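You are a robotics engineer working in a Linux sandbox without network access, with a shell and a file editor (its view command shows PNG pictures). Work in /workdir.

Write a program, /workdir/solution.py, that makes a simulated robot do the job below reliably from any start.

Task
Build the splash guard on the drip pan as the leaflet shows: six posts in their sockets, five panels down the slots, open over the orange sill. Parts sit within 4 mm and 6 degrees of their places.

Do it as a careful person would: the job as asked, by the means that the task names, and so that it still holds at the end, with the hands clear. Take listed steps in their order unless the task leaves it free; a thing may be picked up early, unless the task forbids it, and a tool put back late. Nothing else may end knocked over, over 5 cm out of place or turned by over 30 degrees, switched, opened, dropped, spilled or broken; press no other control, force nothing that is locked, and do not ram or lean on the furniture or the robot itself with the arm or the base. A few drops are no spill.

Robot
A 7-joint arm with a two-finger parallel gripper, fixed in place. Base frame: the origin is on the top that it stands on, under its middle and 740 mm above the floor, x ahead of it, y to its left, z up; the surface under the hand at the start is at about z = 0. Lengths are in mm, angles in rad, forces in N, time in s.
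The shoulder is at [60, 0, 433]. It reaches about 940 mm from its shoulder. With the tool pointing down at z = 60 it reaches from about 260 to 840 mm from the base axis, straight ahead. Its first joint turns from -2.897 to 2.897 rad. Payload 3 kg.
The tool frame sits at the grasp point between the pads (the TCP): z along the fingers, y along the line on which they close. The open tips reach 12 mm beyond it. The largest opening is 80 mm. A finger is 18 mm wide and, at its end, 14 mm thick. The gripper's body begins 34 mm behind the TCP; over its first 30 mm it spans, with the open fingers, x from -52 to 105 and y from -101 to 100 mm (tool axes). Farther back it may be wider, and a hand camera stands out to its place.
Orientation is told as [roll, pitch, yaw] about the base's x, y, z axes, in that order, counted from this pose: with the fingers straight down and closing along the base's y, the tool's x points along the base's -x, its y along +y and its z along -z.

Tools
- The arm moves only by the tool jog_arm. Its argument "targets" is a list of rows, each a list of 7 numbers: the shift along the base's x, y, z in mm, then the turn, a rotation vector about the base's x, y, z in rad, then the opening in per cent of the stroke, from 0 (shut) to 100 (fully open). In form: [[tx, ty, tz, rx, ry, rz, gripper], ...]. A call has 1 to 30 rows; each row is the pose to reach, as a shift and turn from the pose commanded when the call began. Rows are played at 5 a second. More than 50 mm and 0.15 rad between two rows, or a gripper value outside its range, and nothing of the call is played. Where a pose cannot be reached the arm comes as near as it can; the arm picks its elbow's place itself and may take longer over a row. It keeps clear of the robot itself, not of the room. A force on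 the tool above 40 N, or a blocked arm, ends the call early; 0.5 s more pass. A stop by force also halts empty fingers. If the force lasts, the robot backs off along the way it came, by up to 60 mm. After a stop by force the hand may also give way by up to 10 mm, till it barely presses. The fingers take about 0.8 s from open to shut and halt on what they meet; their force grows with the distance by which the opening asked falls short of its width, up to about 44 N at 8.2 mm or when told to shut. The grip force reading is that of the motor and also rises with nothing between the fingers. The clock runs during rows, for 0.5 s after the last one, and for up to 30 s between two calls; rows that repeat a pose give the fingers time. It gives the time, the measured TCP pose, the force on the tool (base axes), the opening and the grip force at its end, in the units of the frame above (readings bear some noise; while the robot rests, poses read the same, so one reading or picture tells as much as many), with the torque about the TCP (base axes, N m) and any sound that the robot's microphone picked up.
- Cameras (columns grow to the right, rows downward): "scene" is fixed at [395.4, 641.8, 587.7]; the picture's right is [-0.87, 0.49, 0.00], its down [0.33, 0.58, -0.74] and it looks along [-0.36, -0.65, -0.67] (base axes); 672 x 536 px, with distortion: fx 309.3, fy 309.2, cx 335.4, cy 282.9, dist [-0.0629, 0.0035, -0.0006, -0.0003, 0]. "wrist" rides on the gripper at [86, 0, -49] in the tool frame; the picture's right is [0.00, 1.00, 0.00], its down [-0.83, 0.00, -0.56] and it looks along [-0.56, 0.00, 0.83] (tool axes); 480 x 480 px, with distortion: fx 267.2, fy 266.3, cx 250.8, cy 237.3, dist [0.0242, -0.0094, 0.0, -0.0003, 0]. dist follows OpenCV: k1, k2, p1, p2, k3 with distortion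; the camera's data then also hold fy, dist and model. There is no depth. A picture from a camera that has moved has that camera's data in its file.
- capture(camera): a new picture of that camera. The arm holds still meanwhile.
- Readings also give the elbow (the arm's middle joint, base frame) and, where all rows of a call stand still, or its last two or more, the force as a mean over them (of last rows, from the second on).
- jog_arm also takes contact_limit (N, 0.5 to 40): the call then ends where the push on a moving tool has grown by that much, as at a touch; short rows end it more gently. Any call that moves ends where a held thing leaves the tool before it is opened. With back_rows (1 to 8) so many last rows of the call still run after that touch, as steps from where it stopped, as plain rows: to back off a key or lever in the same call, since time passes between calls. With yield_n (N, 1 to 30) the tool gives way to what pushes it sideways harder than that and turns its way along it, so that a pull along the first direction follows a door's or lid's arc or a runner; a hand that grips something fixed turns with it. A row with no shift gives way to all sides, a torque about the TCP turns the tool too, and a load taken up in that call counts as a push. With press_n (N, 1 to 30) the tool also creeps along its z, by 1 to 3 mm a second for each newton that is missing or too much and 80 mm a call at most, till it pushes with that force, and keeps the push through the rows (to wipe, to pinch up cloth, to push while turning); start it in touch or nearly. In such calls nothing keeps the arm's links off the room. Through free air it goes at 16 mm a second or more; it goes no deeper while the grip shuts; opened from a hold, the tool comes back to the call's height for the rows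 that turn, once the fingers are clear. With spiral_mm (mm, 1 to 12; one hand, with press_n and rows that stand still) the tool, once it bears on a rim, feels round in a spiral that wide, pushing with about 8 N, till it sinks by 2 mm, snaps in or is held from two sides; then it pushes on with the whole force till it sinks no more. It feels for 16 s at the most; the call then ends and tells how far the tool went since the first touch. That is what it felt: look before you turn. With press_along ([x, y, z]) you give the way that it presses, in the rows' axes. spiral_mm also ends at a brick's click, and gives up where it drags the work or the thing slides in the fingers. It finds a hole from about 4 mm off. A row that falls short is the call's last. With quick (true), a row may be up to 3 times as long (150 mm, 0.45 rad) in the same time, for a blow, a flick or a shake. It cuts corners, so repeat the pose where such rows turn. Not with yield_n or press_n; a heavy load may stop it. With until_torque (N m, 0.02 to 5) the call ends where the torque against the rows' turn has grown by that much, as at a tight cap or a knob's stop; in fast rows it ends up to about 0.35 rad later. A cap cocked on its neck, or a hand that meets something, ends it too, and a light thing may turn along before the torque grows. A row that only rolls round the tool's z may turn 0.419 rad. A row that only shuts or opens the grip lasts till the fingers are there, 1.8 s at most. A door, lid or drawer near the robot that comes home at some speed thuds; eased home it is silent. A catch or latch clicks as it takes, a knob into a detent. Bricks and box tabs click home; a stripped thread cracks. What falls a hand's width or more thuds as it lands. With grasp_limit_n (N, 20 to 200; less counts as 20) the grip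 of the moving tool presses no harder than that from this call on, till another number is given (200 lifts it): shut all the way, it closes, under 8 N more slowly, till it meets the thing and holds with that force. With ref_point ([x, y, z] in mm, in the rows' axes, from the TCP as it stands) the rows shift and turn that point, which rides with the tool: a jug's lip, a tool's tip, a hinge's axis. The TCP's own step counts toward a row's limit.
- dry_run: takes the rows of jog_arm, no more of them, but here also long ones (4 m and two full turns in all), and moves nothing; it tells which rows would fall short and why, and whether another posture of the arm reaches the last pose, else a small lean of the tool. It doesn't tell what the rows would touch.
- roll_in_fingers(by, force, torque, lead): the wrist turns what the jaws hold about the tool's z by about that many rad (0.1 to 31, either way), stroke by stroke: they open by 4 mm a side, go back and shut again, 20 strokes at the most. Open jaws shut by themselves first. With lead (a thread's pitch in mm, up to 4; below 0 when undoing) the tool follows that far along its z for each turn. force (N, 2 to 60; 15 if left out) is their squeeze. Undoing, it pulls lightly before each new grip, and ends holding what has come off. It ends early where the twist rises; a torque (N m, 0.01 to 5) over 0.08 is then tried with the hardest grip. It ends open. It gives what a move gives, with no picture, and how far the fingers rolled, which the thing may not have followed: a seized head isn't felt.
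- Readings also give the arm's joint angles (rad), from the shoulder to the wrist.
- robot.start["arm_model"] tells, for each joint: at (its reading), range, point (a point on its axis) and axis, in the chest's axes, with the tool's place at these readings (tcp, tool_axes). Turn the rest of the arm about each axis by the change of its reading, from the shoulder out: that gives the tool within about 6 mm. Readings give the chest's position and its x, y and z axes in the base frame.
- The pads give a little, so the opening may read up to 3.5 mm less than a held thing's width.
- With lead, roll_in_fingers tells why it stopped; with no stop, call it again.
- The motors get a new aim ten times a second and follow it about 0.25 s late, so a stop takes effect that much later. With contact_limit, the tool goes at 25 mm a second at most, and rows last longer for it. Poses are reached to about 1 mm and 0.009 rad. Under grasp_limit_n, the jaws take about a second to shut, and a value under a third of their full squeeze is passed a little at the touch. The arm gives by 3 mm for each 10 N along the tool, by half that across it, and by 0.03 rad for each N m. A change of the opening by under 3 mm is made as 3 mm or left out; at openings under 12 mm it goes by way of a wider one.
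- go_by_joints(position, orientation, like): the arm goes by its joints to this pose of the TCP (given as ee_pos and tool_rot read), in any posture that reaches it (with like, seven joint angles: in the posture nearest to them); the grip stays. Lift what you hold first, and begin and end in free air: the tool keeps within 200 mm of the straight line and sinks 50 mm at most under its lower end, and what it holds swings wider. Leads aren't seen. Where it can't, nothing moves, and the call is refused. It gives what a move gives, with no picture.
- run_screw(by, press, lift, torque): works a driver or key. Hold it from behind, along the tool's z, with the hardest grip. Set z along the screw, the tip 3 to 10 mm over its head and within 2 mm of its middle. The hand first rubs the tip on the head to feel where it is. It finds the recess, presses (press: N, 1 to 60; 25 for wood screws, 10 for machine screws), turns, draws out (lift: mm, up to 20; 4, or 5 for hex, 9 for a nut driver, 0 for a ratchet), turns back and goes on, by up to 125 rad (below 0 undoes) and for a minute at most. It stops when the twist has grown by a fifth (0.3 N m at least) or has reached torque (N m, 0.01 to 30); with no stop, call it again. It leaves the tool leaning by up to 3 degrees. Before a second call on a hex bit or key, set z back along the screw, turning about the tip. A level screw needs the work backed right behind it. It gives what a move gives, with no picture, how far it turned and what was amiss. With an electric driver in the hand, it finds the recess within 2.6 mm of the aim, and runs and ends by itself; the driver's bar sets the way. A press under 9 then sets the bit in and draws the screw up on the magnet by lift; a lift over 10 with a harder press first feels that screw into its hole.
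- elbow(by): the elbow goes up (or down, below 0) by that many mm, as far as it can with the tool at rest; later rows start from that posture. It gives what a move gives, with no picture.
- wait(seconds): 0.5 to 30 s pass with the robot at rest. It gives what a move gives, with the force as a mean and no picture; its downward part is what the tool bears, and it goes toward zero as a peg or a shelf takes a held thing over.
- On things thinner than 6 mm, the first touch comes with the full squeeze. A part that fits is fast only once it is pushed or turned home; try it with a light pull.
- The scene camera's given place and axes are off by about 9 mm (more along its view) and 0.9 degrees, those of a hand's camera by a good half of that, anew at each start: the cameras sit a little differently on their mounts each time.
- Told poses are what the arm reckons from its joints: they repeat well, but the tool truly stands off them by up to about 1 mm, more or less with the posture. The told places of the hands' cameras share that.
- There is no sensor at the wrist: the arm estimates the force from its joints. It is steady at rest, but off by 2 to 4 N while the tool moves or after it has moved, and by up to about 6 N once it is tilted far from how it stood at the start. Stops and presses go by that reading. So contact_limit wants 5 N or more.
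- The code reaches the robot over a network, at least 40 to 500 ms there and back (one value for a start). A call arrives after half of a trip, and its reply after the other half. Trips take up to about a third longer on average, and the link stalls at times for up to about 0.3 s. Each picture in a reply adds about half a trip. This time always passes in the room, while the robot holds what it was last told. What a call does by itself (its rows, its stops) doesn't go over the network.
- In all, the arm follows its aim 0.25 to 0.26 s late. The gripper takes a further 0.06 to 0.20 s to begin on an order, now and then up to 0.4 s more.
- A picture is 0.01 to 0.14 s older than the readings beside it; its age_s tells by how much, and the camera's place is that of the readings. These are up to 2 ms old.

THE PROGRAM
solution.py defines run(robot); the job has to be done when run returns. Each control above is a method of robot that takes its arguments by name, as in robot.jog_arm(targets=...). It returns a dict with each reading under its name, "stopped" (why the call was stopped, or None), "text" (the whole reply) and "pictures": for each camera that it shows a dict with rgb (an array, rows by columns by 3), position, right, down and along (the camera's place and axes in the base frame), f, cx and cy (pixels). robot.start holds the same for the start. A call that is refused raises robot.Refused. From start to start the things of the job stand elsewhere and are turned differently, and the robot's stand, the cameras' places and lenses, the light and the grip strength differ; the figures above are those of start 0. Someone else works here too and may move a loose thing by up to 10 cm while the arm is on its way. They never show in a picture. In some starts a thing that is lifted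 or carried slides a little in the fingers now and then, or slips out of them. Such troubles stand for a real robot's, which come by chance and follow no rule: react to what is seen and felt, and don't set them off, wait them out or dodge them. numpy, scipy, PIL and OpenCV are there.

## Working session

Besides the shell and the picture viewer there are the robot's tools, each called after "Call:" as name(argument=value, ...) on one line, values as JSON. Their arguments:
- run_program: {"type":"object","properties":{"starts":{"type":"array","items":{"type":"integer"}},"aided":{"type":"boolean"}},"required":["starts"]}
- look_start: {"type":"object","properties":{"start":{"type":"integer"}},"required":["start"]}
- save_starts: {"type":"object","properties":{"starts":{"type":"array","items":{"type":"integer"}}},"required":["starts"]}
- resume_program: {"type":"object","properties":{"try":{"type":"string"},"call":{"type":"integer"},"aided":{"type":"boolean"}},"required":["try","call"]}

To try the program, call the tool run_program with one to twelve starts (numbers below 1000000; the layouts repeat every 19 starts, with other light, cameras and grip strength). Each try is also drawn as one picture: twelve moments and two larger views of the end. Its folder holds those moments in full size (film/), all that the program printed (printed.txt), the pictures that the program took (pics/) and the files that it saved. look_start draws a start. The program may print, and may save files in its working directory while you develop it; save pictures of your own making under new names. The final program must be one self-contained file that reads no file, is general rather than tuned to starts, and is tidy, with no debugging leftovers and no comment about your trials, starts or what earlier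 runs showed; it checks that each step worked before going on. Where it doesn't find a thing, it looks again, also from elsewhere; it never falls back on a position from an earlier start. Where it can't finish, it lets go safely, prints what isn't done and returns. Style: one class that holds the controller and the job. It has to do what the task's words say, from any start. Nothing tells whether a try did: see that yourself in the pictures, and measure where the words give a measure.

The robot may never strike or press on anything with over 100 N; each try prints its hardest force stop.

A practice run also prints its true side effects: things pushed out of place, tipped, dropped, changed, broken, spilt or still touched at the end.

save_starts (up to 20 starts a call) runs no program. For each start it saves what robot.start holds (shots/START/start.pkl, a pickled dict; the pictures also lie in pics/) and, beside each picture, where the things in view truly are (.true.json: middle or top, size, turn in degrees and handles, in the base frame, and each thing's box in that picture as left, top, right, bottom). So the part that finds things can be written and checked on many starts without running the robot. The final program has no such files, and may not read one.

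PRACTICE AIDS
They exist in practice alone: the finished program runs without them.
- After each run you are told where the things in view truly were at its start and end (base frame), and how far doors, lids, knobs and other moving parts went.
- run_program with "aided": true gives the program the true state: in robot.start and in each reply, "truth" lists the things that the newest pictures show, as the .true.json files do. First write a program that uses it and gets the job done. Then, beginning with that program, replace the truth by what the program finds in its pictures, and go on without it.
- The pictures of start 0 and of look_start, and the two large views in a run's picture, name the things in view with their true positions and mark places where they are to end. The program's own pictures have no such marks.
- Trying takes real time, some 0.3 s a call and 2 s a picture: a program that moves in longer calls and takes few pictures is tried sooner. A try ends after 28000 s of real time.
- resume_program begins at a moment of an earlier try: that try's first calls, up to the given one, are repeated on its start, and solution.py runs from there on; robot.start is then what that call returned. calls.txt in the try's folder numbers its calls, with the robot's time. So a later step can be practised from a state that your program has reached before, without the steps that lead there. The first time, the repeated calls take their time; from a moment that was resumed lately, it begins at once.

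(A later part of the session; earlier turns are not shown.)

Call:
run_program(starts=[1054,1055,1056,1057,1058,1059,1060,1061,1062,1063,1064,1065])

```text
start 1054: the program ran to its end; ended at 752 s after 477 calls; force stops 0; side effects: none; picture: runs/087_start1054/film.png
truly, at the start (base frame, mm): hexagonal drip pan middle [484.0, 162.0, 27.0], turned -154.0 degrees; slotted corner post middle [755.0, 380.0, 60.0], turned -135.0 degrees; slotted corner post middle [709.0, 334.0, 60.0], turned -110.0 degrees; slotted corner post middle [663.0, 288.0, 60.0], turned -85.0 degrees; slotted corner post middle [819.0, 317.0, 60.0], turned -60.0 degrees; slotted corner post middle [773.0, 271.0, 60.0], turned -35.0 degrees; slotted corner post middle [727.0, 225.0, 60.0], turned -10.0 degrees; guard panel middle [246.0, -58.0, 48.0], turned -135.0 degrees; guard panel middle [280.0, -92.0, 48.0], turned -135.0 degrees; guard panel middle [314.0, -126.0, 48.0], turned -135.0 degrees; guard panel middle [348.0, -160.0, 48.0], turned -135.0 degrees; guard panel middle [382.0, -194.0, 48.0], turned -135.0 degrees; splash guard kit board middle [529.0, 83.0, 14.0], turned -135.0 degrees
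truly, at the end (base frame, mm): hexagonal drip pan middle [485.0, 162.0, 27.0], turned -153.0 degrees; slotted corner post middle [493.0, 296.0, 66.0], turned -153.0 degrees; slotted corner post middle [606.0, 222.0, 66.0], turned -93.0 degrees; slotted corner post middle [598.0, 87.0, 66.0], turned -153.0 degrees; slotted corner post middle [372.0, 236.0, 66.0], turned 147.0 degrees; slotted corner post middle [364.0, 101.0, 66.0], turned -153.0 degrees; slotted corner post middle [477.0, 27.0, 66.0], turned -93.0 degrees; guard panel middle [246.0, -57.0, 48.0], turned -135.0 degrees; guard panel middle [280.0, -91.0, 48.0], turned -135.0 degrees; guard panel middle [313.0, -125.0, 48.0], turned -135.0 degrees; guard panel middle [347.0, -159.0, 48.0], turned -135.0 degrees; guard panel middle [379.0, -194.0, 60.0], turned -134.0 degrees; splash guard leaflet middle [718.0, -106.0, 133.0], turned -135.0 degrees; splash guard kit board middle [529.0, 84.0, 14.0], turned -135.0 degrees
Setback: stopped in row 4: the held thing left the tool; the commanded pose is now the measured one.
Setback: stopped in row 4: the held thing left the tool; the commanded pose is now the measured one.
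Setback: the panel does not enter its seat.
Setback: the panel does not enter its seat.
Setback: the panel does not enter its seat.
Setback: the panel does not enter its seat.
Setback: the panel does not enter its seat.
Setback: the panel does not enter its seat.
Setback: the panel does not enter its seat.
Setback: the panel does not enter its seat.
Setback: the panel does not enter its seat.
Setback: the panel does not enter its seat.
Not done: not in place: panel 1, panel 2, panel 3, panel 4, panel 5.

start 1055: the program ran to its end; ended at 380 s after 239 calls; force stops 0; side effects: none; picture: runs/087_start1055/film.png
truly, at the start (base frame, mm): hexagonal drip pan middle [355.0, -239.0, 27.0], turned -95.0 degrees; slotted corner post middle [753.0, -265.0, 60.0], turned 180.0 degrees; slotted corner post middle [688.0, -265.0, 60.0], turned -155.0 degrees; slotted corner post middle [623.0, -265.0, 60.0], turned -130.0 degrees; slotted corner post middle [753.0, -355.0, 60.0], turned -105.0 degrees; slotted corner post middle [688.0, -355.0, 60.0], turned -80.0 degrees; slotted corner post middle [623.0, -355.0, 60.0], turned -55.0 degrees; guard panel middle [83.0, -215.0, 48.0], turned 180.0 degrees; guard panel middle [83.0, -263.0, 48.0], turned 180.0 degrees; guard panel middle [83.0, -311.0, 48.0], turned 180.0 degrees; guard panel middle [83.0, -359.0, 48.0], turned 180.0 degrees; guard panel middle [83.0, -407.0, 48.0], turned 180.0 degrees; splash guard kit board middle [383.0, -315.0, 14.0], turned 180.0 degrees; splash guard leaflet middle [383.0, -583.0, 133.0], turned 180.0 degrees
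truly, at the end (base frame, mm): hexagonal drip pan middle [356.0, -239.0, 27.0], turned -95.0 degrees; slotted corner post middle [246.0, -161.0, 66.0], turned 25.0 degrees; slotted corner post middle [233.0, -295.0, 66.0], turned 85.0 degrees; slotted corner post middle [343.0, -374.0, 66.0], turned 144.0 degrees; slotted corner post middle [369.0, -105.0, 66.0], turned 85.0 degrees; slotted corner post middle [479.0, -183.0, 66.0], turned -96.0 degrees; slotted corner post middle [466.0, -317.0, 66.0], turned -35.0 degrees; guard panel middle [424.0, -144.0, 72.0], turned -35.0 degrees; guard panel middle [473.0, -250.0, 72.0], turned -95.0 degrees; guard panel middle [308.0, -133.0, 72.0], turned 25.0 degrees; guard panel middle [288.0, -334.0, 72.0], turned 144.0 degrees; guard panel middle [404.0, -346.0, 72.0], turned -155.0 degrees; splash guard kit board middle [383.0, -315.0, 14.0], turned 180.0 degrees; splash guard leaflet middle [383.0, -583.0, 133.0], turned 180.0 degrees
The splash guard is built.

start 1056: the program ran to its end; ended at 368 s after 233 calls; force stops 0; side effects: none; picture: runs/087_start1056/film.png
truly, at the start (base frame, mm): hexagonal drip pan middle [529.0, 83.0, 27.0], turned -135.0 degrees; slotted corner post middle [755.0, 380.0, 60.0], turned -135.0 degrees; slotted corner post middle [709.0, 334.0, 60.0], turned -110.0 degrees; slotted corner post middle [663.0, 288.0, 60.0], turned -85.0 degrees; slotted corner post middle [819.0, 317.0, 60.0], turned -60.0 degrees; slotted corner post middle [773.0, 271.0, 60.0], turned -35.0 degrees; slotted corner post middle [727.0, 225.0, 60.0], turned -10.0 degrees; guard panel middle [246.0, -58.0, 48.0], turned -135.0 degrees; guard panel middle [280.0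, -92.0, 48.0], turned -135.0 degrees; guard panel middle [314.0, -126.0, 48.0], turned -135.0 degrees; guard panel middle [348.0, -160.0, 48.0], turned -135.0 degrees; guard panel middle [382.0, -194.0, 48.0], turned -135.0 degrees; splash guard kit board middle [529.0, 83.0, 14.0], turned -135.0 degrees
truly, at the end (base frame, mm): hexagonal drip pan middle [529.0, 83.0, 27.0], turned -135.0 degrees; slotted corner post middle [399.0, 118.0, 66.0], turned 45.0 degrees; slotted corner post middle [434.0, -12.0, 66.0], turned 105.0 degrees; slotted corner post middle [564.0, -48.0, 66.0], turned 165.0 degrees; slotted corner post middle [495.0, 214.0, 66.0], turned -135.0 degrees; slotted corner post middle [625.0, 179.0, 66.0], turned -75.0 degrees; slotted corner post middle [660.0, 48.0, 66.0], turned -15.0 degrees; guard panel middle [560.0, 196.0, 72.0], turned -15.0 degrees; guard panel middle [499.0, -30.0, 72.0], turned 165.0 degrees; guard panel middle [417.0, 53.0, 72.0], turned -75.0 degrees; guard panel middle [642.0, 113.0, 72.0], turned -75.0 degrees; guard panel middle [612.0, 1.0, 72.0], turned -135.0 degrees; splash guard kit board middle [529.0, 83.0, 14.0], turned -135.0 degrees; splash guard leaflet middle [718.0, -106.0, 133.0], turned -135.0 degrees
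The splash guard is built.

start 1057: the program ran to its end; ended at 397 s after 250 calls; force stops 0; side effects: none; picture: runs/087_start1057/film.png
truly, at the start (base frame, mm): hexagonal drip pan middle [494.0, 64.0, 27.0], turned 33.0 degrees; slotted corner post middle [755.0, 380.0, 60.0], turned -135.0 degrees; slotted corner post middle [709.0, 334.0, 60.0], turned -110.0 degrees; slotted corner post middle [663.0, 288.0, 60.0], turned -85.0 degrees; slotted corner post middle [819.0, 317.0, 60.0], turned -60.0 degrees; slotted corner post middle [773.0, 271.0, 60.0], turned -35.0 degrees; slotted corner post middle [727.0, 225.0, 60.0], turned -10.0 degrees; guard panel middle [246.0, -58.0, 48.0], turned -135.0 degrees; guard panel middle [280.0, -92.0, 48.0], turned -135.0 degrees; guard panel middle [314.0, -126.0, 48.0], turned -135.0 degrees; guard panel middle [348.0, -160.0, 48.0], turned -135.0 degrees; guard panel middle [382.0, -194.0, 48.0], turned -135.0 degrees; splash guard kit board middle [529.0, 83.0, 14.0], turned -135.0 degrees; splash guard leaflet middle [718.0, -106.0, 133.0], turned -135.0 degrees
truly, at the end (base frame, mm): hexagonal drip pan middle [495.0, 65.0, 27.0], turned 33.0 degrees; slotted corner post middle [488.0, 200.0, 66.0], turned -147.0 degrees; slotted corner post middle [608.0, 139.0, 66.0], turned -87.0 degrees; slotted corner post middle [615.0, 4.0, 66.0], turned -147.0 degrees; slotted corner post middle [375.0, 127.0, 66.0], turned 153.0 degrees; slotted corner post middle [382.0, -9.0, 66.0], turned 93.0 degrees; slotted corner post middle [502.0, -69.0, 66.0], turned -87.0 degrees; guard panel middle [431.0, 163.0, 72.0], turned -147.0 degrees; guard panel middle [548.0, 170.0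, 72.0], turned -27.0 degrees; guard panel middle [378.0, 60.0, 72.0], turned -87.0 degrees; guard panel middle [441.0, -38.0, 72.0], turned 153.0 degrees; guard panel middle [612.0, 72.0, 72.0], turned -87.0 degrees; splash guard kit board middle [529.0, 83.0, 14.0], turned -135.0 degrees; splash guard leaflet middle [718.0, -106.0, 133.0], turned -135.0 degrees
Setback: stopped in row 4: the held thing left the tool; the commanded pose is now the measured one.
The splash guard is built.

start 1058: the program ran to its end; ended at 402 s after 251 calls; force stops 0; side effects: none; picture: runs/087_start1058/film.png
truly, at the start (base frame, mm): hexagonal drip pan middle [497.0, 153.0, 27.0], turned 52.0 degrees; slotted corner post middle [755.0, 380.0, 60.0], turned -135.0 degrees; slotted corner post middle [709.0, 334.0, 60.0], turned -110.0 degrees; slotted corner post middle [663.0, 288.0, 60.0], turned -85.0 degrees; slotted corner post middle [819.0, 317.0, 60.0], turned -60.0 degrees; slotted corner post middle [773.0, 271.0, 60.0], turned -35.0 degrees; slotted corner post middle [727.0, 225.0, 60.0], turned -10.0 degrees; guard panel middle [246.0, -58.0, 48.0], turned -135.0 degrees; guard panel middle [280.0, -92.0, 48.0], turned -135.0 degrees; guard panel middle [314.0, -126.0, 48.0], turned -135.0 degrees; guard panel middle [348.0, -160.0, 48.0], turned -135.0 degrees; guard panel middle [382.0, -194.0, 48.0], turned -135.0 degrees; splash guard kit board middle [529.0, 83.0, 14.0], turned -135.0 degrees; splash guard leaflet middle [718.0, -106.0, 133.0], turned -135.0 degrees
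truly, at the end (base frame, mm): hexagonal drip pan middle [498.0, 154.0, 27.0], turned 52.0 degrees; slotted corner post middle [365.0, 172.0, 66.0], turned 52.0 degrees; slotted corner post middle [416.0, 47.0, 66.0], turned -129.0 degrees; slotted corner post middle [549.0, 29.0, 66.0], turned 172.0 degrees; slotted corner post middle [447.0, 279.0, 66.0], turned -129.0 degrees; slotted corner post middle [581.0, 260.0, 66.0], turned -67.0 degrees; slotted corner post middle [632.0, 136.0, 66.0], turned -8.0 degrees; guard panel middle [406.0, 226.0, 72.0], turned 52.0 degrees; guard panel middle [515.0, 270.0, 72.0], turned -8.0 degrees; guard panel middle [390.0, 111.0, 72.0], turned -68.0 degrees; guard panel middle [607.0, 199.0, 72.0], turned -68.0 degrees; guard panel middle [481.0, 38.0, 72.0], turned -8.0 degrees; splash guard kit board middle [529.0, 83.0, 14.0], turned -135.0 degrees; splash guard leaflet middle [718.0, -106.0, 133.0], turned -135.0 degrees
Setback: stopped in row 4: the held thing left the tool; the commanded pose is now the measured one.
The splash guard is built.

start 1059: the program ran to its end; ended at 387 s after 244 calls; force stops 0; side effects: none; picture: runs/087_start1059/film.png
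truly, at the start (base frame, mm): hexagonal drip pan middle [384.0, 73.0, 27.0], turned -54.0 degrees; slotted corner post middle [685.0, 310.0, 60.0], turned -135.0 degrees; slotted corner post middle [639.0, 264.0, 60.0], turned -110.0 degrees; slotted corner post middle [593.0, 218.0, 60.0], turned -85.0 degrees; slotted corner post middle [748.0, 246.0, 60.0], turned -60.0 degrees; slotted corner post middle [702.0, 200.0, 60.0], turned -35.0 degrees; slotted corner post middle [656.0, 154.0, 60.0], turned -10.0 degrees; guard panel middle [175.0, -129.0, 48.0], turned -135.0 degrees; guard panel middle [209.0, -163.0, 48.0], turned -135.0 degrees; guard panel middle [243.0, -197.0, 48.0], turned -135.0 degrees; guard panel middle [277.0, -231.0, 48.0], turned -135.0 degrees; guard panel middle [311.0, -265.0, 48.0], turned -135.0 degrees
truly, at the end (base frame, mm): hexagonal drip pan middle [384.0, 73.0, 27.0], turned -54.0 degrees; slotted corner post middle [249.0, 59.0, 66.0], turned 66.0 degrees; slotted corner post middle [329.0, -51.0, 66.0], turned 126.0 degrees; slotted corner post middle [463.0, -37.0, 66.0], turned -175.0 degrees; slotted corner post middle [305.0, 183.0, 66.0], turned -114.0 degrees; slotted corner post middle [439.0, 196.0, 66.0], turned -54.0 degrees; slotted corner post middle [518.0, 86.0, 66.0], turned 6.0 degrees; guard panel middle [372.0, 189.0, 72.0], turned -174.0 degrees; guard panel middle [479.0, 140.0, 72.0], turned -54.0 degrees; guard panel middle [277.0, 121.0, 72.0], turned -114.0 degrees; guard panel middle [395.0, -43.0, 72.0], turned -174.0 degrees; guard panel middle [491.0, 24.0, 72.0], turned -114.0 degrees; splash guard kit board middle [458.0, 13.0, 14.0], turned -135.0 degrees
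The splash guard is built.

start 1060: the program ran to its end; ended at 418 s after 273 calls; force stops 0; side effects: none; picture: runs/087_start1060/film.png
truly, at the start (base frame, mm): hexagonal drip pan middle [487.0, 165.0, 27.0], turned 123.0 degrees; slotted corner post middle [755.0, 380.0, 60.0], turned -135.0 degrees; slotted corner post middle [709.0, 334.0, 60.0], turned -110.0 degrees; slotted corner post middle [663.0, 288.0, 60.0], turned -85.0 degrees; slotted corner post middle [819.0, 317.0, 60.0], turned -60.0 degrees; slotted corner post middle [773.0, 271.0, 60.0], turned -35.0 degrees; slotted corner post middle [727.0, 225.0, 60.0], turned -10.0 degrees; guard panel middle [246.0, -58.0, 48.0], turned -135.0 degrees; guard panel middle [280.0, -92.0, 48.0], turned -135.0 degrees; guard panel middle [314.0, -126.0, 48.0], turned -135.0 degrees; guard panel middle [348.0, -160.0, 48.0], turned -135.0 degrees; guard panel middle [382.0, -194.0, 48.0], turned -135.0 degrees; splash guard leaflet middle [718.0, -106.0, 133.0], turned -135.0 degrees; splash guard kit board middle [529.0, 83.0, 14.0], turned -135.0 degrees
truly, at the end (base frame, mm): hexagonal drip pan middle [487.0, 165.0, 27.0], turned 123.0 degrees; slotted corner post middle [352.0, 159.0, 66.0], turned 62.0 degrees; slotted corner post middle [425.0, 45.0, 66.0], turned -117.0 degrees; slotted corner post middle [560.0, 51.0, 66.0], turned -177.0 degrees; slotted corner post middle [414.0, 279.0, 66.0], turned -117.0 degrees; slotted corner post middle [548.0, 285.0, 66.0], turned -57.0 degrees; slotted corner post middle [622.0, 172.0, 66.0], turned 3.0 degrees; guard panel middle [383.0, 218.0, 72.0], turned -117.0 degrees; guard panel middle [482.0, 282.0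, 72.0], turned 3.0 degrees; guard panel middle [388.0, 102.0, 72.0], turned -57.0 degrees; guard panel middle [492.0, 48.0, 72.0], turned 3.0 degrees; guard panel middle [591.0, 111.0, 72.0], turned -117.0 degrees; splash guard kit board middle [529.0, 83.0, 14.0], turned -135.0 degrees; splash guard leaflet middle [718.0, -106.0, 133.0], turned -135.0 degrees
Setback: stopped in row 4: the held thing left the tool; the commanded pose is now the measured one.
Setback: stopped in row 4: the held thing left the tool; the commanded pose is now the measured one.
Setback: stopped in row 4: the held thing left the tool; the commanded pose is now the measured one.
The splash guard is built.

start 1061: the program ran to its end; ended at 356 s after 234 calls; force stops 0; side effects: none; picture: runs/087_start1061/film.png
truly, at the start (base frame, mm): hexagonal drip pan middle [433.0, -197.0, 27.0], turned 87.0 degrees; slotted corner post middle [803.0, -265.0, 60.0], turned 180.0 degrees; slotted corner post middle [738.0, -265.0, 60.0], turned -155.0 degrees; slotted corner post middle [673.0, -265.0, 60.0], turned -130.0 degrees; slotted corner post middle [803.0, -355.0, 60.0], turned -105.0 degrees; slotted corner post middle [738.0, -355.0, 60.0], turned -80.0 degrees; slotted corner post middle [673.0, -355.0, 60.0], turned -55.0 degrees; guard panel middle [133.0, -215.0, 48.0], turned 180.0 degrees; guard panel middle [133.0, -263.0, 48.0], turned 180.0 degrees; guard panel middle [133.0, -311.0, 48.0], turned 180.0 degrees; guard panel middle [133.0, -359.0, 48.0], turned 180.0 degrees; guard panel middle [133.0, -407.0, 48.0], turned 180.0 degrees; splash guard kit board middle [433.0, -315.0, 14.0], turned 180.0 degrees
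truly, at the end (base frame, mm): hexagonal drip pan middle [432.0, -197.0, 27.0], turned 87.0 degrees; slotted corner post middle [319.0, -124.0, 66.0], turned 27.0 degrees; slotted corner post middle [313.0, -259.0, 66.0], turned -153.0 degrees; slotted corner post middle [426.0, -332.0, 66.0], turned -93.0 degrees; slotted corner post middle [439.0, -62.0, 66.0], turned 87.0 degrees; slotted corner post middle [552.0, -135.0, 66.0], turned -93.0 degrees; slotted corner post middle [546.0, -270.0, 66.0], turned -33.0 degrees; guard panel middle [496.0, -99.0, 72.0], turned -33.0 degrees; guard panel middle [379.0, -92.0, 72.0], turned -153.0 degrees; guard panel middle [316.0, -192.0, 72.0], turned -93.0 degrees; guard panel middle [370.0, -296.0, 72.0], turned -33.0 degrees; guard panel middle [487.0, -301.0, 72.0], turned -153.0 degrees; splash guard kit board middle [433.0, -315.0, 14.0], turned 180.0 degrees; splash guard leaflet middle [433.0, -583.0, 133.0], turned 180.0 degrees
The splash guard is built.

start 1062: the program ran to its end; ended at 400 s after 232 calls; force stops 0; side effects: none; picture: runs/087_start1062/film.png
truly, at the start (base frame, mm): hexagonal drip pan middle [479.0, 174.0, 27.0], turned -67.0 degrees; slotted corner post middle [755.0, 380.0, 60.0], turned -135.0 degrees; slotted corner post middle [709.0, 335.0, 60.0], turned -110.0 degrees; slotted corner post middle [663.0, 289.0, 60.0], turned -85.0 degrees; slotted corner post middle [819.0, 317.0, 60.0], turned -60.0 degrees; slotted corner post middle [773.0, 271.0, 60.0], turned -35.0 degrees; slotted corner post middle [727.0, 225.0, 60.0], turned -10.0 degrees; guard panel middle [246.0, -58.0, 48.0], turned -135.0 degrees; guard panel middle [280.0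, -92.0, 48.0], turned -135.0 degrees; guard panel middle [314.0, -126.0, 48.0], turned -135.0 degrees; guard panel middle [348.0, -160.0, 48.0], turned -135.0 degrees; guard panel middle [382.0, -194.0, 48.0], turned -135.0 degrees; splash guard leaflet middle [718.0, -106.0, 133.0], turned -135.0 degrees; splash guard kit board middle [529.0, 83.0, 14.0], turned -135.0 degrees
truly, at the end (base frame, mm): hexagonal drip pan middle [479.0, 175.0, 27.0], turned -67.0 degrees; slotted corner post middle [345.0, 191.0, 66.0], turned 53.0 degrees; slotted corner post middle [398.0, 66.0, 66.0], turned 113.0 degrees; slotted corner post middle [532.0, 50.0, 66.0], turned 173.0 degrees; slotted corner post middle [426.0, 299.0, 66.0], turned -127.0 degrees; slotted corner post middle [560.0, 283.0, 66.0], turned -67.0 degrees; slotted corner post middle [613.0, 158.0, 66.0], turned -7.0 degrees; guard panel middle [385.0, 244.0, 72.0], turned -127.0 degrees; guard panel middle [495.0, 290.0, 72.0], turned -7.0 degrees; guard panel middle [587.0, 221.0, 72.0], turned -67.0 degrees; guard panel middle [465.0, 58.0, 72.0], turned -7.0 degrees; guard panel middle [572.0, 104.0, 72.0], turned -127.0 degrees; splash guard kit board middle [529.0, 83.0, 14.0], turned -135.0 degrees; splash guard leaflet middle [718.0, -106.0, 133.0], turned -135.0 degrees
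The splash guard is built.

start 1063: the program ran to its end; ended at 361 s after 246 calls; force stops 0; side effects: none; picture: runs/087_start1063/film.png
truly, at the start (base frame, mm): hexagonal drip pan middle [451.0, -285.0, 27.0], turned 110.0 degrees; slotted corner post middle [788.0, -262.0, 60.0], turned -180.0 degrees; slotted corner post middle [723.0, -262.0, 60.0], turned -155.0 degrees; slotted corner post middle [658.0, -262.0, 60.0], turned -130.0 degrees; slotted corner post middle [788.0, -352.0, 60.0], turned -105.0 degrees; slotted corner post middle [723.0, -352.0, 60.0], turned -80.0 degrees; slotted corner post middle [658.0, -352.0, 60.0], turned -55.0 degrees; guard panel middle [118.0, -214.0, 48.0], turned -180.0 degrees; guard panel middle [118.0, -262.0, 48.0], turned -180.0 degrees; guard panel middle [118.0, -310.0, 48.0], turned -180.0 degrees; guard panel middle [118.0, -358.0, 48.0], turned -180.0 degrees; guard panel middle [118.0, -406.0, 48.0], turned -180.0 degrees; splash guard kit board middle [418.0, -313.0, 14.0], turned -180.0 degrees
truly, at the end (base frame, mm): hexagonal drip pan middle [451.0, -285.0, 27.0], turned 110.0 degrees; slotted corner post middle [539.0, -182.0, 66.0], turned 170.0 degrees; slotted corner post middle [585.0, -309.0, 66.0], turned -130.0 degrees; slotted corner post middle [497.0, -412.0, 66.0], turned 170.0 degrees; slotted corner post middle [406.0, -158.0, 66.0], turned 109.0 degrees; slotted corner post middle [319.0, -261.0, 66.0], turned -70.0 degrees; slotted corner post middle [364.0, -388.0, 66.0], turned -130.0 degrees; guard panel middle [472.0, -170.0, 72.0], turned 170.0 degrees; guard panel middle [362.0, -209.0, 72.0], turned -130.0 degrees; guard panel middle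 [342.0, -325.0, 72.0], turned -70.0 degrees; guard panel middle [541.0, -360.0, 72.0], turned -130.0 degrees; guard panel middle [431.0, -400.0, 72.0], turned 170.0 degrees; splash guard kit board middle [418.0, -313.0, 14.0], turned -180.0 degrees; splash guard leaflet middle [433.0, -583.0, 133.0], turned 180.0 degrees
Setback: stopped in row 4: the held thing left the tool; the commanded pose is now the measured one.
The splash guard is built.

start 1064: the program ran to its end; ended at 434 s after 233 calls; force stops 0; side effects: none; picture: runs/087_start1064/film.png
truly, at the start (base frame, mm): hexagonal drip pan middle [407.0, -234.0, 27.0], turned -12.0 degrees; slotted corner post middle [803.0, -265.0, 60.0], turned 180.0 degrees; slotted corner post middle [738.0, -265.0, 60.0], turned -155.0 degrees; slotted corner post middle [673.0, -265.0, 60.0], turned -130.0 degrees; slotted corner post middle [803.0, -355.0, 60.0], turned -105.0 degrees; slotted corner post middle [738.0, -355.0, 60.0], turned -80.0 degrees; slotted corner post middle [673.0, -355.0, 60.0], turned -55.0 degrees; guard panel middle [133.0, -215.0, 48.0], turned 180.0 degrees; guard panel middle [133.0, -263.0, 48.0], turned 180.0 degrees; guard panel middle [133.0, -311.0, 48.0], turned 180.0 degrees; guard panel middle [133.0, -359.0, 48.0], turned 180.0 degrees; guard panel middle [133.0, -407.0, 48.0], turned 180.0 degrees; splash guard kit board middle [433.0, -315.0, 14.0], turned 180.0 degrees
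truly, at the end (base frame, mm): hexagonal drip pan middle [408.0, -234.0, 27.0], turned -12.0 degrees; slotted corner post middle [498.0, -133.0, 66.0], turned 168.0 degrees; slotted corner post middle [540.0, -262.0, 66.0], turned -132.0 degrees; slotted corner post middle [450.0, -363.0, 66.0], turned 168.0 degrees; slotted corner post middle [366.0, -106.0, 66.0], turned 108.0 degrees; slotted corner post middle [276.0, -207.0, 66.0], turned 168.0 degrees; slotted corner post middle [318.0, -335.0, 66.0], turned -131.0 degrees; guard panel middle [432.0, -120.0, 72.0], turned -12.0 degrees; guard panel middle [520.0, -198.0, 72.0], turned -72.0 degrees; guard panel middle [321.0, -157.0, 72.0], turned -132.0 degrees; guard panel middle [297.0, -271.0, 72.0], turned 108.0 degrees; guard panel middle [495.0, -313.0, 72.0], turned -132.0 degrees; splash guard kit board middle [433.0, -315.0, 14.0], turned -180.0 degrees; splash guard leaflet middle [433.0, -583.0, 133.0], turned 180.0 degrees
The splash guard is built.

start 1065: the program ran to its end; ended at 398 s after 243 calls; force stops 0; side effects: none; picture: runs/087_start1065/film.png
truly, at the start (base frame, mm): hexagonal drip pan middle [335.0, -214.0, 27.0], turned -20.0 degrees; slotted corner post middle [703.0, -265.0, 60.0], turned 180.0 degrees; slotted corner post middle [638.0, -265.0, 60.0], turned -155.0 degrees; slotted corner post middle [573.0, -265.0, 60.0], turned -130.0 degrees; slotted corner post middle [703.0, -355.0, 60.0], turned -105.0 degrees; slotted corner post middle [638.0, -355.0, 60.0], turned -80.0 degrees; slotted corner post middle [573.0, -355.0, 60.0], turned -55.0 degrees; guard panel middle [33.0, -215.0, 48.0], turned 180.0 degrees; guard panel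 middle [33.0, -263.0, 48.0], turned 180.0 degrees; guard panel middle [33.0, -311.0, 48.0], turned 180.0 degrees; guard panel middle [33.0, -359.0, 48.0], turned 180.0 degrees; guard panel middle [33.0, -407.0, 48.0], turned 180.0 degrees; splash guard kit board middle [333.0, -315.0, 14.0], turned 180.0 degrees
truly, at the end (base frame, mm): hexagonal drip pan middle [335.0, -214.0, 27.0], turned -20.0 degrees; slotted corner post middle [438.0, -127.0, 66.0], turned 160.0 degrees; slotted corner post middle [461.0, -260.0, 66.0], turned -140.0 degrees; slotted corner post middle [358.0, -347.0, 66.0], turned 160.0 degrees; slotted corner post middle [311.0, -81.0, 66.0], turned 101.0 degrees; slotted corner post middle [208.0, -168.0, 66.0], turned 160.0 degrees; slotted corner post middle [231.0, -301.0, 66.0], turned -140.0 degrees; guard panel middle [450.0, -194.0, 72.0], turned -80.0 degrees; guard panel middle [374.0, -104.0, 72.0], turned -20.0 degrees; guard panel middle [259.0, -125.0, 72.0], turned -140.0 degrees; guard panel middle [219.0, -235.0, 72.0], turned 100.0 degrees; guard panel middle [409.0, -304.0, 72.0], turned -140.0 degrees; splash guard kit board middle [333.0, -315.0, 14.0], turned -180.0 degrees
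The splash guard is built.
```

View /workdir/runs/087_start1054/film.png

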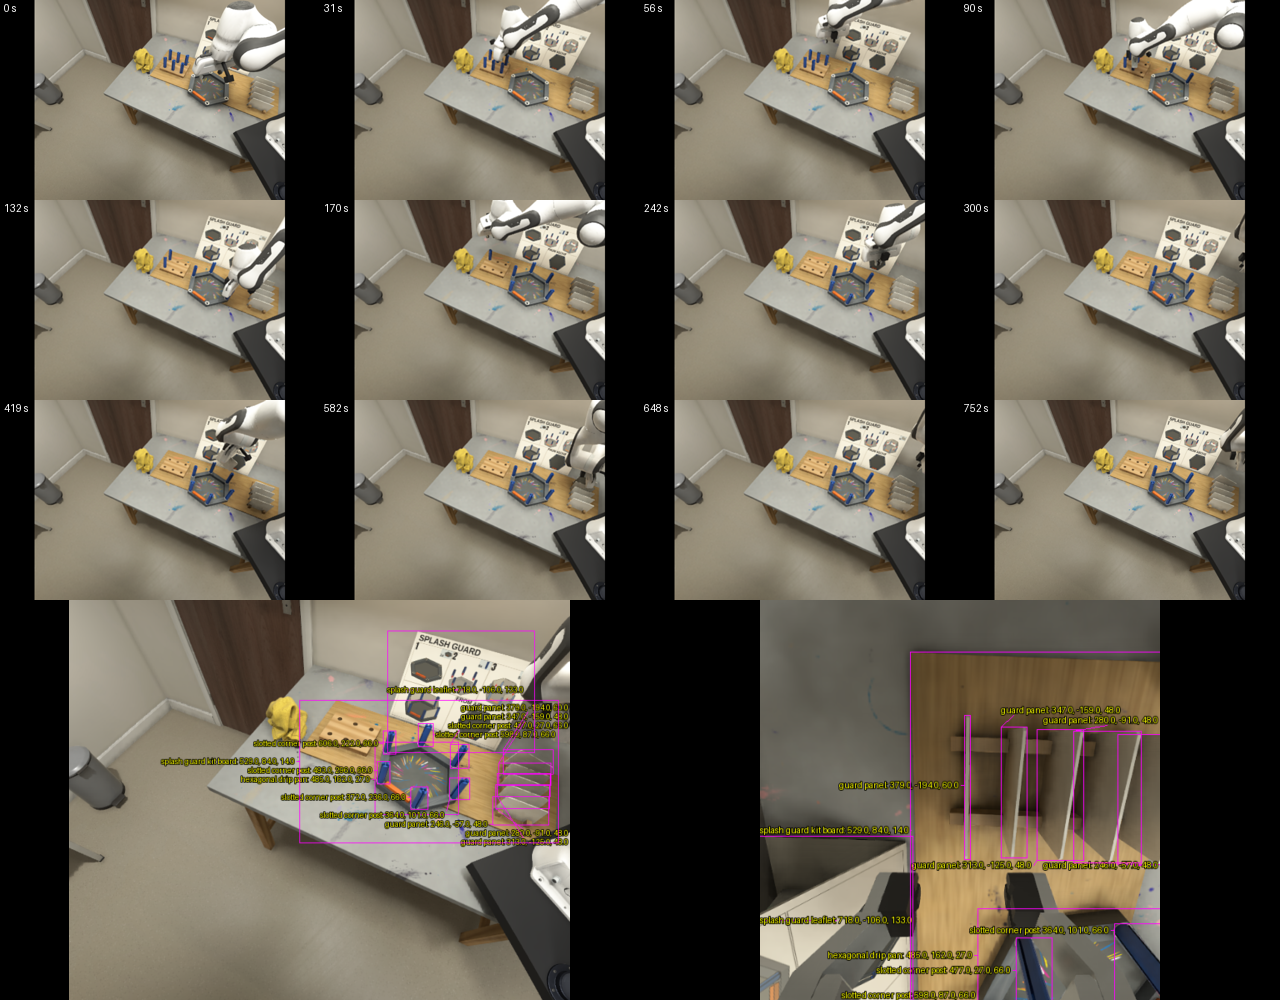

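```bash
cd /workdir && cat runs/087_start1054/printed.txt; sed -n 130,260p runs/087_start1054/calls.txt | cut -c1-200
```

```text
Setback: stopped in row 4: the held thing left the tool; the commanded pose is now the measured one.
Setback: stopped in row 4: the held thing left the tool; the commanded pose is now the measured one.
Setback: the panel does not enter its seat.
Setback: the panel does not enter its seat.
Setback: the panel does not enter its seat.
Setback: the panel does not enter its seat.
Setback: the panel does not enter its seat.
Setback: the panel does not enter its seat.
Setback: the panel does not enter its seat.
Setback: the panel does not enter its seat.
Setback: the panel does not enter its seat.
Setback: the panel does not enter its seat.
Not done: not in place: panel 1, panel 2, panel 3, panel 4, panel 5.
130 194.6 s jog_arm
131 194.7 s capture
132 199.2 s go_by_joints
133 199.3 s capture
134 203.8 s go_by_joints
135 206.1 s go_by_joints
136 206.2 s dry_run
137 207.8 s jog_arm
138 207.9 s capture
139 209.6 s jog_arm
140 211.8 s jog_arm
141 213.1 s jog_arm
142 214.3 s jog_arm
143 215.1 s jog_arm
144 217.7 s go_by_joints
145 217.8 s capture
146 221.1 s go_by_joints
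147 222.6 s go_by_joints
148 222.7 s capture
149 227.4 s go_by_joints
150 227.6 s dry_run
151 229.2 s jog_arm
152 229.2 s capture
153 230.9 s jog_arm
154 233.3 s jog_arm
155 234.8 s jog_arm
156 236.1 s jog_arm
157 237.0 s jog_arm
158 239.5 s go_by_joints
159 239.6 s capture
160 242.2 s go_by_joints
161 244.4 s go_by_joints
162 244.5 s capture
163 249.2 s go_by_joints
164 249.3 s dry_run
165 250.9 s jog_arm
166 251.0 s capture
167 252.7 s jog_arm
168 255.1 s jog_arm
169 256.5 s jog_arm
170 258.3 s jog_arm
171 258.4 s capture
172 261.4 s go_by_joints
173 261.5 s dry_run
174 263.0 s jog_arm
175 263.1 s capture
176 265.4 s jog_arm
177 269.2 s jog_arm
178 270.4 s jog_arm
179 272.4 s jog_arm
180 272.5 s capture
181 276.7 s jog_arm
182 278.6 s go_by_joints
183 278.6 s dry_run
184 280.3 s jog_arm
185 282.7 s jog_arm
186 283.7 s jog_arm
187 284.9 s jog_arm
188 286.8 s jog_arm
189 288.1 s jog_arm
190 290.3 s go_by_joints
191 290.4 s capture
192 293.9 s go_by_joints
193 294.0 s capture
194 298.3 s go_by_joints
195 300.4 s go_by_joints
196 300.6 s dry_run
197 301.8 s jog_arm
198 301.9 s capture
199 303.6 s jog_arm
200 305.8 s jog_arm
201 307.2 s jog_arm
202 309.0 s jog_arm
203 309.1 s capture
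204 312.1 s go_by_joints
205 312.2 s dry_run
206 313.7 s jog_arm
207 313.8 s capture
208 316.0 s jog_arm
209 319.1 s jog_arm
210 320.9 s jog_arm
211 321.1 s capture
212 324.7 s jog_arm
213 326.9 s go_by_joints
214 327.0 s dry_run
215 328.6 s jog_arm
216 331.0 s jog_arm
217 332.0 s jog_arm
218 333.4 s jog_arm
219 335.2 s jog_arm
220 336.5 s jog_arm
221 338.8 s go_by_joints
222 338.9 s capture
223 342.3 s go_by_joints
224 343.6 s go_by_joints
225 343.7 s capture
226 348.3 s go_by_joints
227 348.4 s dry_run
228 349.6 s jog_arm
229 349.7 s capture
230 351.4 s jog_arm
231 353.6 s jog_arm
232 355.0 s jog_arm
233 356.8 s jog_arm
234 356.9 s capture
235 359.9 s go_by_joints
236 359.9 s dry_run
237 361.4 s jog_arm
238 361.5 s capture
239 364.1 s jog_arm
240 364.2 s capture
241 367.6 s jog_arm
242 371.1 s jog_arm
243 372.3 s jog_arm
244 374.3 s jog_arm
245 374.4 s capture
246 379.0 s jog_arm
247 380.8 s go_by_joints
248 380.9 s dry_run
249 382.5 s jog_arm
250 384.5 s jog_arm
251 385.9 s jog_arm
252 387.0 s jog_arm
253 388.4 s jog_arm
254 390.2 s jog_arm
255 391.1 s jog_arm
256 393.3 s go_by_joints
257 393.4 s capture
258 396.8 s go_by_joints
259 396.9 s capture
260 401.1 s go_by_joints
```

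```bash
cd /workdir && cat src/42_handling.py src/48_work.py
```

```text
    # ------------------------------------------------------------ handling a part

    def misses_at(self, frame):
        """How often a grip has failed at about this place."""
        return sum(np.linalg.norm(place - frame[:3, 3]) < 20 for place in self.misses)

    def grip(self, kind, part, tool=None):
        """Shuts the fingers on the part, which they meet as the tool would in that pose."""
        self.set_opening(0)
        frame = inverse(self.tool if tool is None else tool) @ part
        self.held = Record(kind=kind, frame=frame, home=self.tool @ frame, guesses=[frame])
        self.check_grip()
        self.misses = [place for place in self.misses if np.linalg.norm(place - part[:3, 3]) > 55]

    def check_grip(self):
        if abs(self.width - self.held.kind.thickness) > 2:
            raise Setback(f"the {self.held.kind.name} is not in the fingers")

    def sight_standing(self, kind, part):
        """The exact frame of a part of the stock, from close by. If it fails to show twice, the rough one has to do."""
        view = self.look()
        seen = kind.locate(view, part, 8)
        if seen is None and kind is self.posts:     # it may stand on its foot, beside its hole
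            seen = kind.locate(view, shifted(part, POST_FOOT * UP), 25)
        if seen is None and self.misses_at(part) % 5 == 2:
            return part
        if seen is None or (kind is self.panels and gap(seen, part)[1] > 0.05):
            raise Setback(f"the {kind.name} does not stand as it seemed to")
        return seen

    def fetch(self, kind, part, seat, look_again=True):
        """Takes a part from the stock, with a grip that also suits the seat."""
        self.misses.append(part[:3, 3])
        paths, costs = zip(*(self.seat_path(kind, seat, inverse(grasp)) for grasp in kind.grasps))
        seating = self.path_costs(paths, costs).reshape(-1, len(kind.turns)).min(1).repeat(len(kind.turns))
        paths = [self.lift_path(kind, part, grasp) for grasp in kind.grasps]
        taking = kind.grasp_costs + self.crowding([path[0] for path in paths], part)
        choice = self.travel_to_best(paths, taking + seating)
        self.opening = kind.opening
        self.glide(paths[choice][2 if kind is self.posts else -1])
        seen = self.sight_standing(kind, part) if look_again else part
        path = self.lift_path(kind, seen, kind.grasps[choice])
        self.glide(path[1])
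        self.glide(path[0], step=5, contact_limit=12)
        self.grip(kind, seen, path[0])
        kind.stock = [other for other in kind.stock if other is not part]
        self.glide(path[1], path[-1])
        self.sight_held(self.look())

    def sight_held(self, view):
        """Finds how the part sits in the fingers now, and tells by what angle it has turned there.

        The search also starts from the earlier guesses, so that one wrong sighting does not last.
        """
        self.check_grip()
        guesses = [self.held.frame]
        for guess in reversed(self.held.guesses):
            if all(np.dot(gap(guess, other), (1, 80)) > 4 for other in guesses):
                guesses.append(guess)
        frame, mark = max((fit_held(view, self.held.kind, guess) for guess in guesses), key=lambda fit: fit[1])
        if mark > 0.33:
            self.held.frame = frame
            self.held.guesses.append(frame)
        return gap(guesses[0], self.held.frame)[1]

    def lower(self, height, limit=8, insist_within=np.inf):
        """Lowers the tool to that height, or till something stops it; tells how far above the height it ends."""
        for _ in range(3):
            before = self.tool[2, 3] - height
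            self.jog(shifted(self.aim, UP * (height - self.aim[2, 3])), step=4, contact_limit=limit)
            if not 5 < self.tool[2, 3] - height < min(before - 1.5, insist_within):
                break
        return self.tool[2, 3] - height

    def let_go(self):
        """Opens the fingers. A pinched panel fills their stroke, so they are peeled off it, then shut as a check."""
        held, self.held = self.held, None
        if held.kind is not self.pinched:
            return self.set_opening(held.kind.opening - 4)
        self.set_opening(STROKE)
        side = 1 if self.aim[2, 1] > 0 else -1
        pivot = pose((held.frame @ PANEL_LYING)[2, 3] * UP)
        peeled = [self.aim @ pivot @ pose(rotation=turn([side * angle, 0, 0])) @ inverse(pivot)
                  for angle in (0.05, 0.1, 0.2, 0.3)]
        peeled = [shifted(tool, UP * max(0, 1 - self.ground_room(tool, finger_ends(STROKE)))) for tool in peeled]
        clear = shifted(peeled[-1], self.aim[:3, :3] @ (0, 7 * side, -5))
        self.jog(*peeled, clear, shifted(clear, -32 * self.aim[:3, 2]), step=10)
        self.set_opening(0)
        if self.width > 2:
            self.held = held
            raise Setback("the panel stays between the fingers")

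    def rest_at(self, frames):
        """Lowers the held part to the frame that suits the arm best; returns the shifts that lead up again."""
        kind = self.held.kind
        paths = [self.lift_path(kind, frame, inverse(self.held.frame)) for frame in frames]
        path = paths[self.travel_to_best(paths, self.crowding([path[0] for path in paths]))]
        self.glide(path[1])
        if self.lower(path[0][2, 3] - 2 * OVERSHOOT, 6) > 12 and kind is not self.pinched:
            self.bear_down(spiral_mm=8)
        if self.tool[2, 3] > path[0][2, 3] + 7:
            raise Setback(f"the {kind.name} does not come to rest")
        self.lost_at = (self.tool @ self.held.frame)[:3, 3]
        return [(frame - path[0])[:3, 3] for frame in (path[1], path[-1])]

    def set_down(self, frames):
        shifts = self.rest_at(frames)
        self.let_go()
        self.glide(*(shifted(self.aim, shift) for shift in shifts))

    def put_back(self):
        """Returns the held part, if there is one, to where it was taken from; a pinched panel is laid on the rack."""
        if self.held:
            homes = [self.held.home @ turned for turned in self.held.kind.turns]
            self.set_down(self.rack_rests() if self.held.kind is self.pinched else homes)
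            self.posts.stock = self.panels.stock = None

    def insert(self, kind, number, turned, dither):
        """Sights the seat and lowers the held part into it. Tells how proud it stands, or None if it stays out."""
        for _ in range(3):
            (_, _, hover, _), _ = self.seat_path(kind, self.seat(kind, number) @ turned, self.held.frame)
            self.glide(hover, step=10, contact_limit=15)
            view = self.look()
            swivel = self.sight_held(view)
            moved_by = 0.0 if kind is self.pinched else self.track_pan(view, self.seat(kind, number))
            if swivel < 0.04 and moved_by < 6:
                break
        seat = self.seat(kind, number) @ pose((*dither, 0)) @ turned
        (bottom, mouth, _, _), _ = self.seat_path(kind, seat, self.held.frame)
        self.glide(shifted(mouth, UP * 8), mouth)
        short = self.lower(bottom[2, 3] - OVERSHOOT, insist_within=50) - OVERSHOOT
        self.check_grip()
        if short < 9:
            return self.tool[2, 3] - (seat @ inverse(self.held.frame))[2, 3]
        self.glide(shifted(mouth, UP * 15), step=15)
        return None

    def install(self, number):
        """Puts the held part into that seat and makes sure that it sits there. If it stays out, it is put back."""
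        kind = self.held.kind
        plans = [self.seat_path(kind, self.seat(kind, number) @ turned, self.held.frame) for turned in kind.turns]
        turned = kind.turns[self.travel_to_best(*zip(*plans))]
        for _ in range(kind.tries):
            proud = self.insert(kind, number, turned, kind.dithers[self.failed_entries % len(kind.dithers)])
            if proud is not None:
                break
            self.failed_entries += 1
        else:
            self.held.guesses += [pose(rotation=turn([0, angle, 0])) @ self.held.frame for angle in kind.swivels]
            self.sight_held(self.look())
            self.get_clear()
            self.put_back()
            raise Setback(f"the {kind.name} does not enter its seat")
        self.failed_entries = 0
        (_, mouth, hover, top), _ = self.seat_path(kind, self.seat(kind, number) @ turned, self.held.frame)
        self.let_go()
        kind.placed.add(number)
        if proud > SEATED:
            self.glide(shifted(self.aim, UP * (top[2, 3] - self.aim[2, 3])))
            self.press_home(kind, number)
        else:
            self.glide(shifted(self.aim, UP * max(32, mouth[2, 3] - self.aim[2, 3])), hover)
        if not (self.shows_seated(kind, number, self.look()) or self.is_seated(kind, number)):
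            raise Setback(f"the {kind.name} is not seen in its seat")

    def shows_seated(self, kind, number, view):
        seat = self.seat(kind, number)
        part = kind.locate(view, seat, 6)
        return part is not None and np.linalg.norm(apply(part - seat, kind.corners), axis=1).max() < 7

    def is_seated(self, kind, number):
        return any(self.shows_seated(kind, number, view) for view in self.views_of_seat(self.seat(kind, number)))

    def views_of_seat(self, seat, height=190, lead=70):
        return self.views_of(seat[:3, 3], height, lead, yaw_of(seat) + np.array([2, -2, 1, -1, 3, -3]) * np.pi / 4)

    def press_home(self, kind, number):
        """Pushes a part that stands proud down with the shut fingers, and feels that it is home."""
        seat = self.seat(kind, number)
        self.set_opening(0)
        for offset in kind.press_at:
            tools = [seat @ hand_pose((offset, 0, FINGER_TIP + 9 * tilt), quarter * np.pi / 2, tilt)
                     for tilt in (0.0, 0.4) for quarter in range(4)]
            paths = [[shifted(tool, UP * height) for height in (0, 40, 85, 110)] for tool in tools]
            path = paths[self.travel_to_best(paths, np.repeat((0, 8), 4) + self.crowding([path[1] for path in paths]))]
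            self.glide(path[2])
            proud = self.lower(path[0][2, 3] - OVERSHOOT, 14) - OVERSHOOT
            self.glide(path[-1])
            if proud < SEATED + 1:
                return
        kind.placed.remove(number)
        self.lost_at = seat[:3, 3]
        raise Setback(f"the {kind.name} does not go home")

    # ------------------------------------------------------------ the job

    def inspect(self):
        """Looks which seats are filled: over the whole pan, and from close by wherever that comes as a surprise."""
        view = self.find_pan()
        for kind in (self.posts, self.panels):
            for number in range(len(kind.seats)):
                expected = number in kind.placed
                if self.shows_seated(kind, number, view) != expected and self.is_seated(kind, number) != expected:
                    kind.placed ^= {number}

    def get_clear(self):
        """Raises the hand into free air from wherever it has stopped."""
        if self.held and abs(self.width - self.held.kind.thickness) > 2:
            self.held, self.lost_at = None, self.tool[:3, 3]
        if not self.held and self.width > 2:
            self.opening = min(max(self.width + 6, 30), STROKE)
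        self.jog(shifted(self.aim, UP * max(0, 215 - self.aim[2, 3])))

    def regain_footing(self):
        """After a setback: looks again at what may have changed."""
        self.get_clear()
        self.posts.stock = self.panels.stock = None
        if self.held and abs(self.held.home[2, 2]) < 0.6:
            self.put_back()
        if self.calibrated:
            self.inspect()

    def missing(self):
        return [(kind, number) for kind in (self.posts, self.panels) for number in self.empty_seats(kind)]

    def next_seat(self):
        """Posts come first, and seats near the wall. Those that a fallen panel could be brought to come last."""
        def urgency(number):
            awkwardness = min(self.level_cost(number), 20) if kind is self.panels else 0
            return awkwardness, (inverse(self.board) @ self.seat(kind, number))[1, 3]

        kind = self.posts if self.empty_seats(self.posts) else self.panels
        return kind, max(self.empty_seats(kind), key=urgency)

    def take(self, kind, seat):
        """Gets a part into the fingers, or sees to one that has fallen if the stock has no more."""
        if not kind.stock:
            kind.stock = self.survey_holder() if kind is self.posts else self.survey_rack()
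        part = min(kind.stock, key=self.misses_at, default=None)
        if part is not None and self.misses_at(part) % 5 < 2:
            return self.fetch(kind, part, seat)
        if part is not None:
            self.misses.append(part[:3, 3])
        self.recover(kind, seat)

    def deliver(self, first):
        """Installs the held part in that seat or, if the grip does not allow it, in another; else puts it back."""
        for number in sorted(self.empty_seats(self.held.kind), key=lambda number: number != first):
            try:
                return self.install(number)
            except OutOfReach:
                if not self.held:
                    raise
        self.put_back()
        raise OutOfReach("no seat is within reach of this grip")

    def step(self):
        """Does the next piece of the job; tells whether all of it is done."""
        if not self.calibrated:
            self.find_board()
            self.find_pan()
            self.calibrate()
        if not self.missing():
            self.inspect()
            return not self.missing()
        kind, number = self.next_seat()
        if self.held and self.held.kind is not kind:
            self.put_back()
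        if not self.held:
            self.take(kind, self.seat(kind, number))
        if self.held:
            self.deliver(number)
        return False

    def release(self):
        """Sets the held part down on whatever lies below it."""
        if self.held:
            self.lower(BOARD_Z + FINGER_END, 6)
            self.let_go()

    def give_up(self):
        """Lets go safely and tells what is left to do."""
        for action in (self.get_clear, self.put_back, self.release, self.get_clear):
            try:
                action()
            except self.setbacks as setback:
                print(f"Setback: {setback}.")
        left = [f"{kind.name} {number + 1}" for kind, number in self.missing()]
        print("Not done:", f"not in place: {', '.join(left)}." if left else "the last look over the guard.")

    def build(self):
        """Works step by step, as long as setbacks are followed by progress."""
        patience, fewest, is_upset = PATIENCE, len(self.missing()), False
        while patience:
            patience -= 1
            try:
                if is_upset:
                    self.regain_footing()
                    is_upset = False
                if self.step():
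                    return print("The splash guard is built.")
            except self.setbacks as setback:
                print(f"Setback: {setback}.")
                is_upset = True
            if len(self.missing()) < fewest:
                patience, fewest = PATIENCE, len(self.missing())
        self.give_up()


def run(robot):
    GuardBuilder(robot).build()
```

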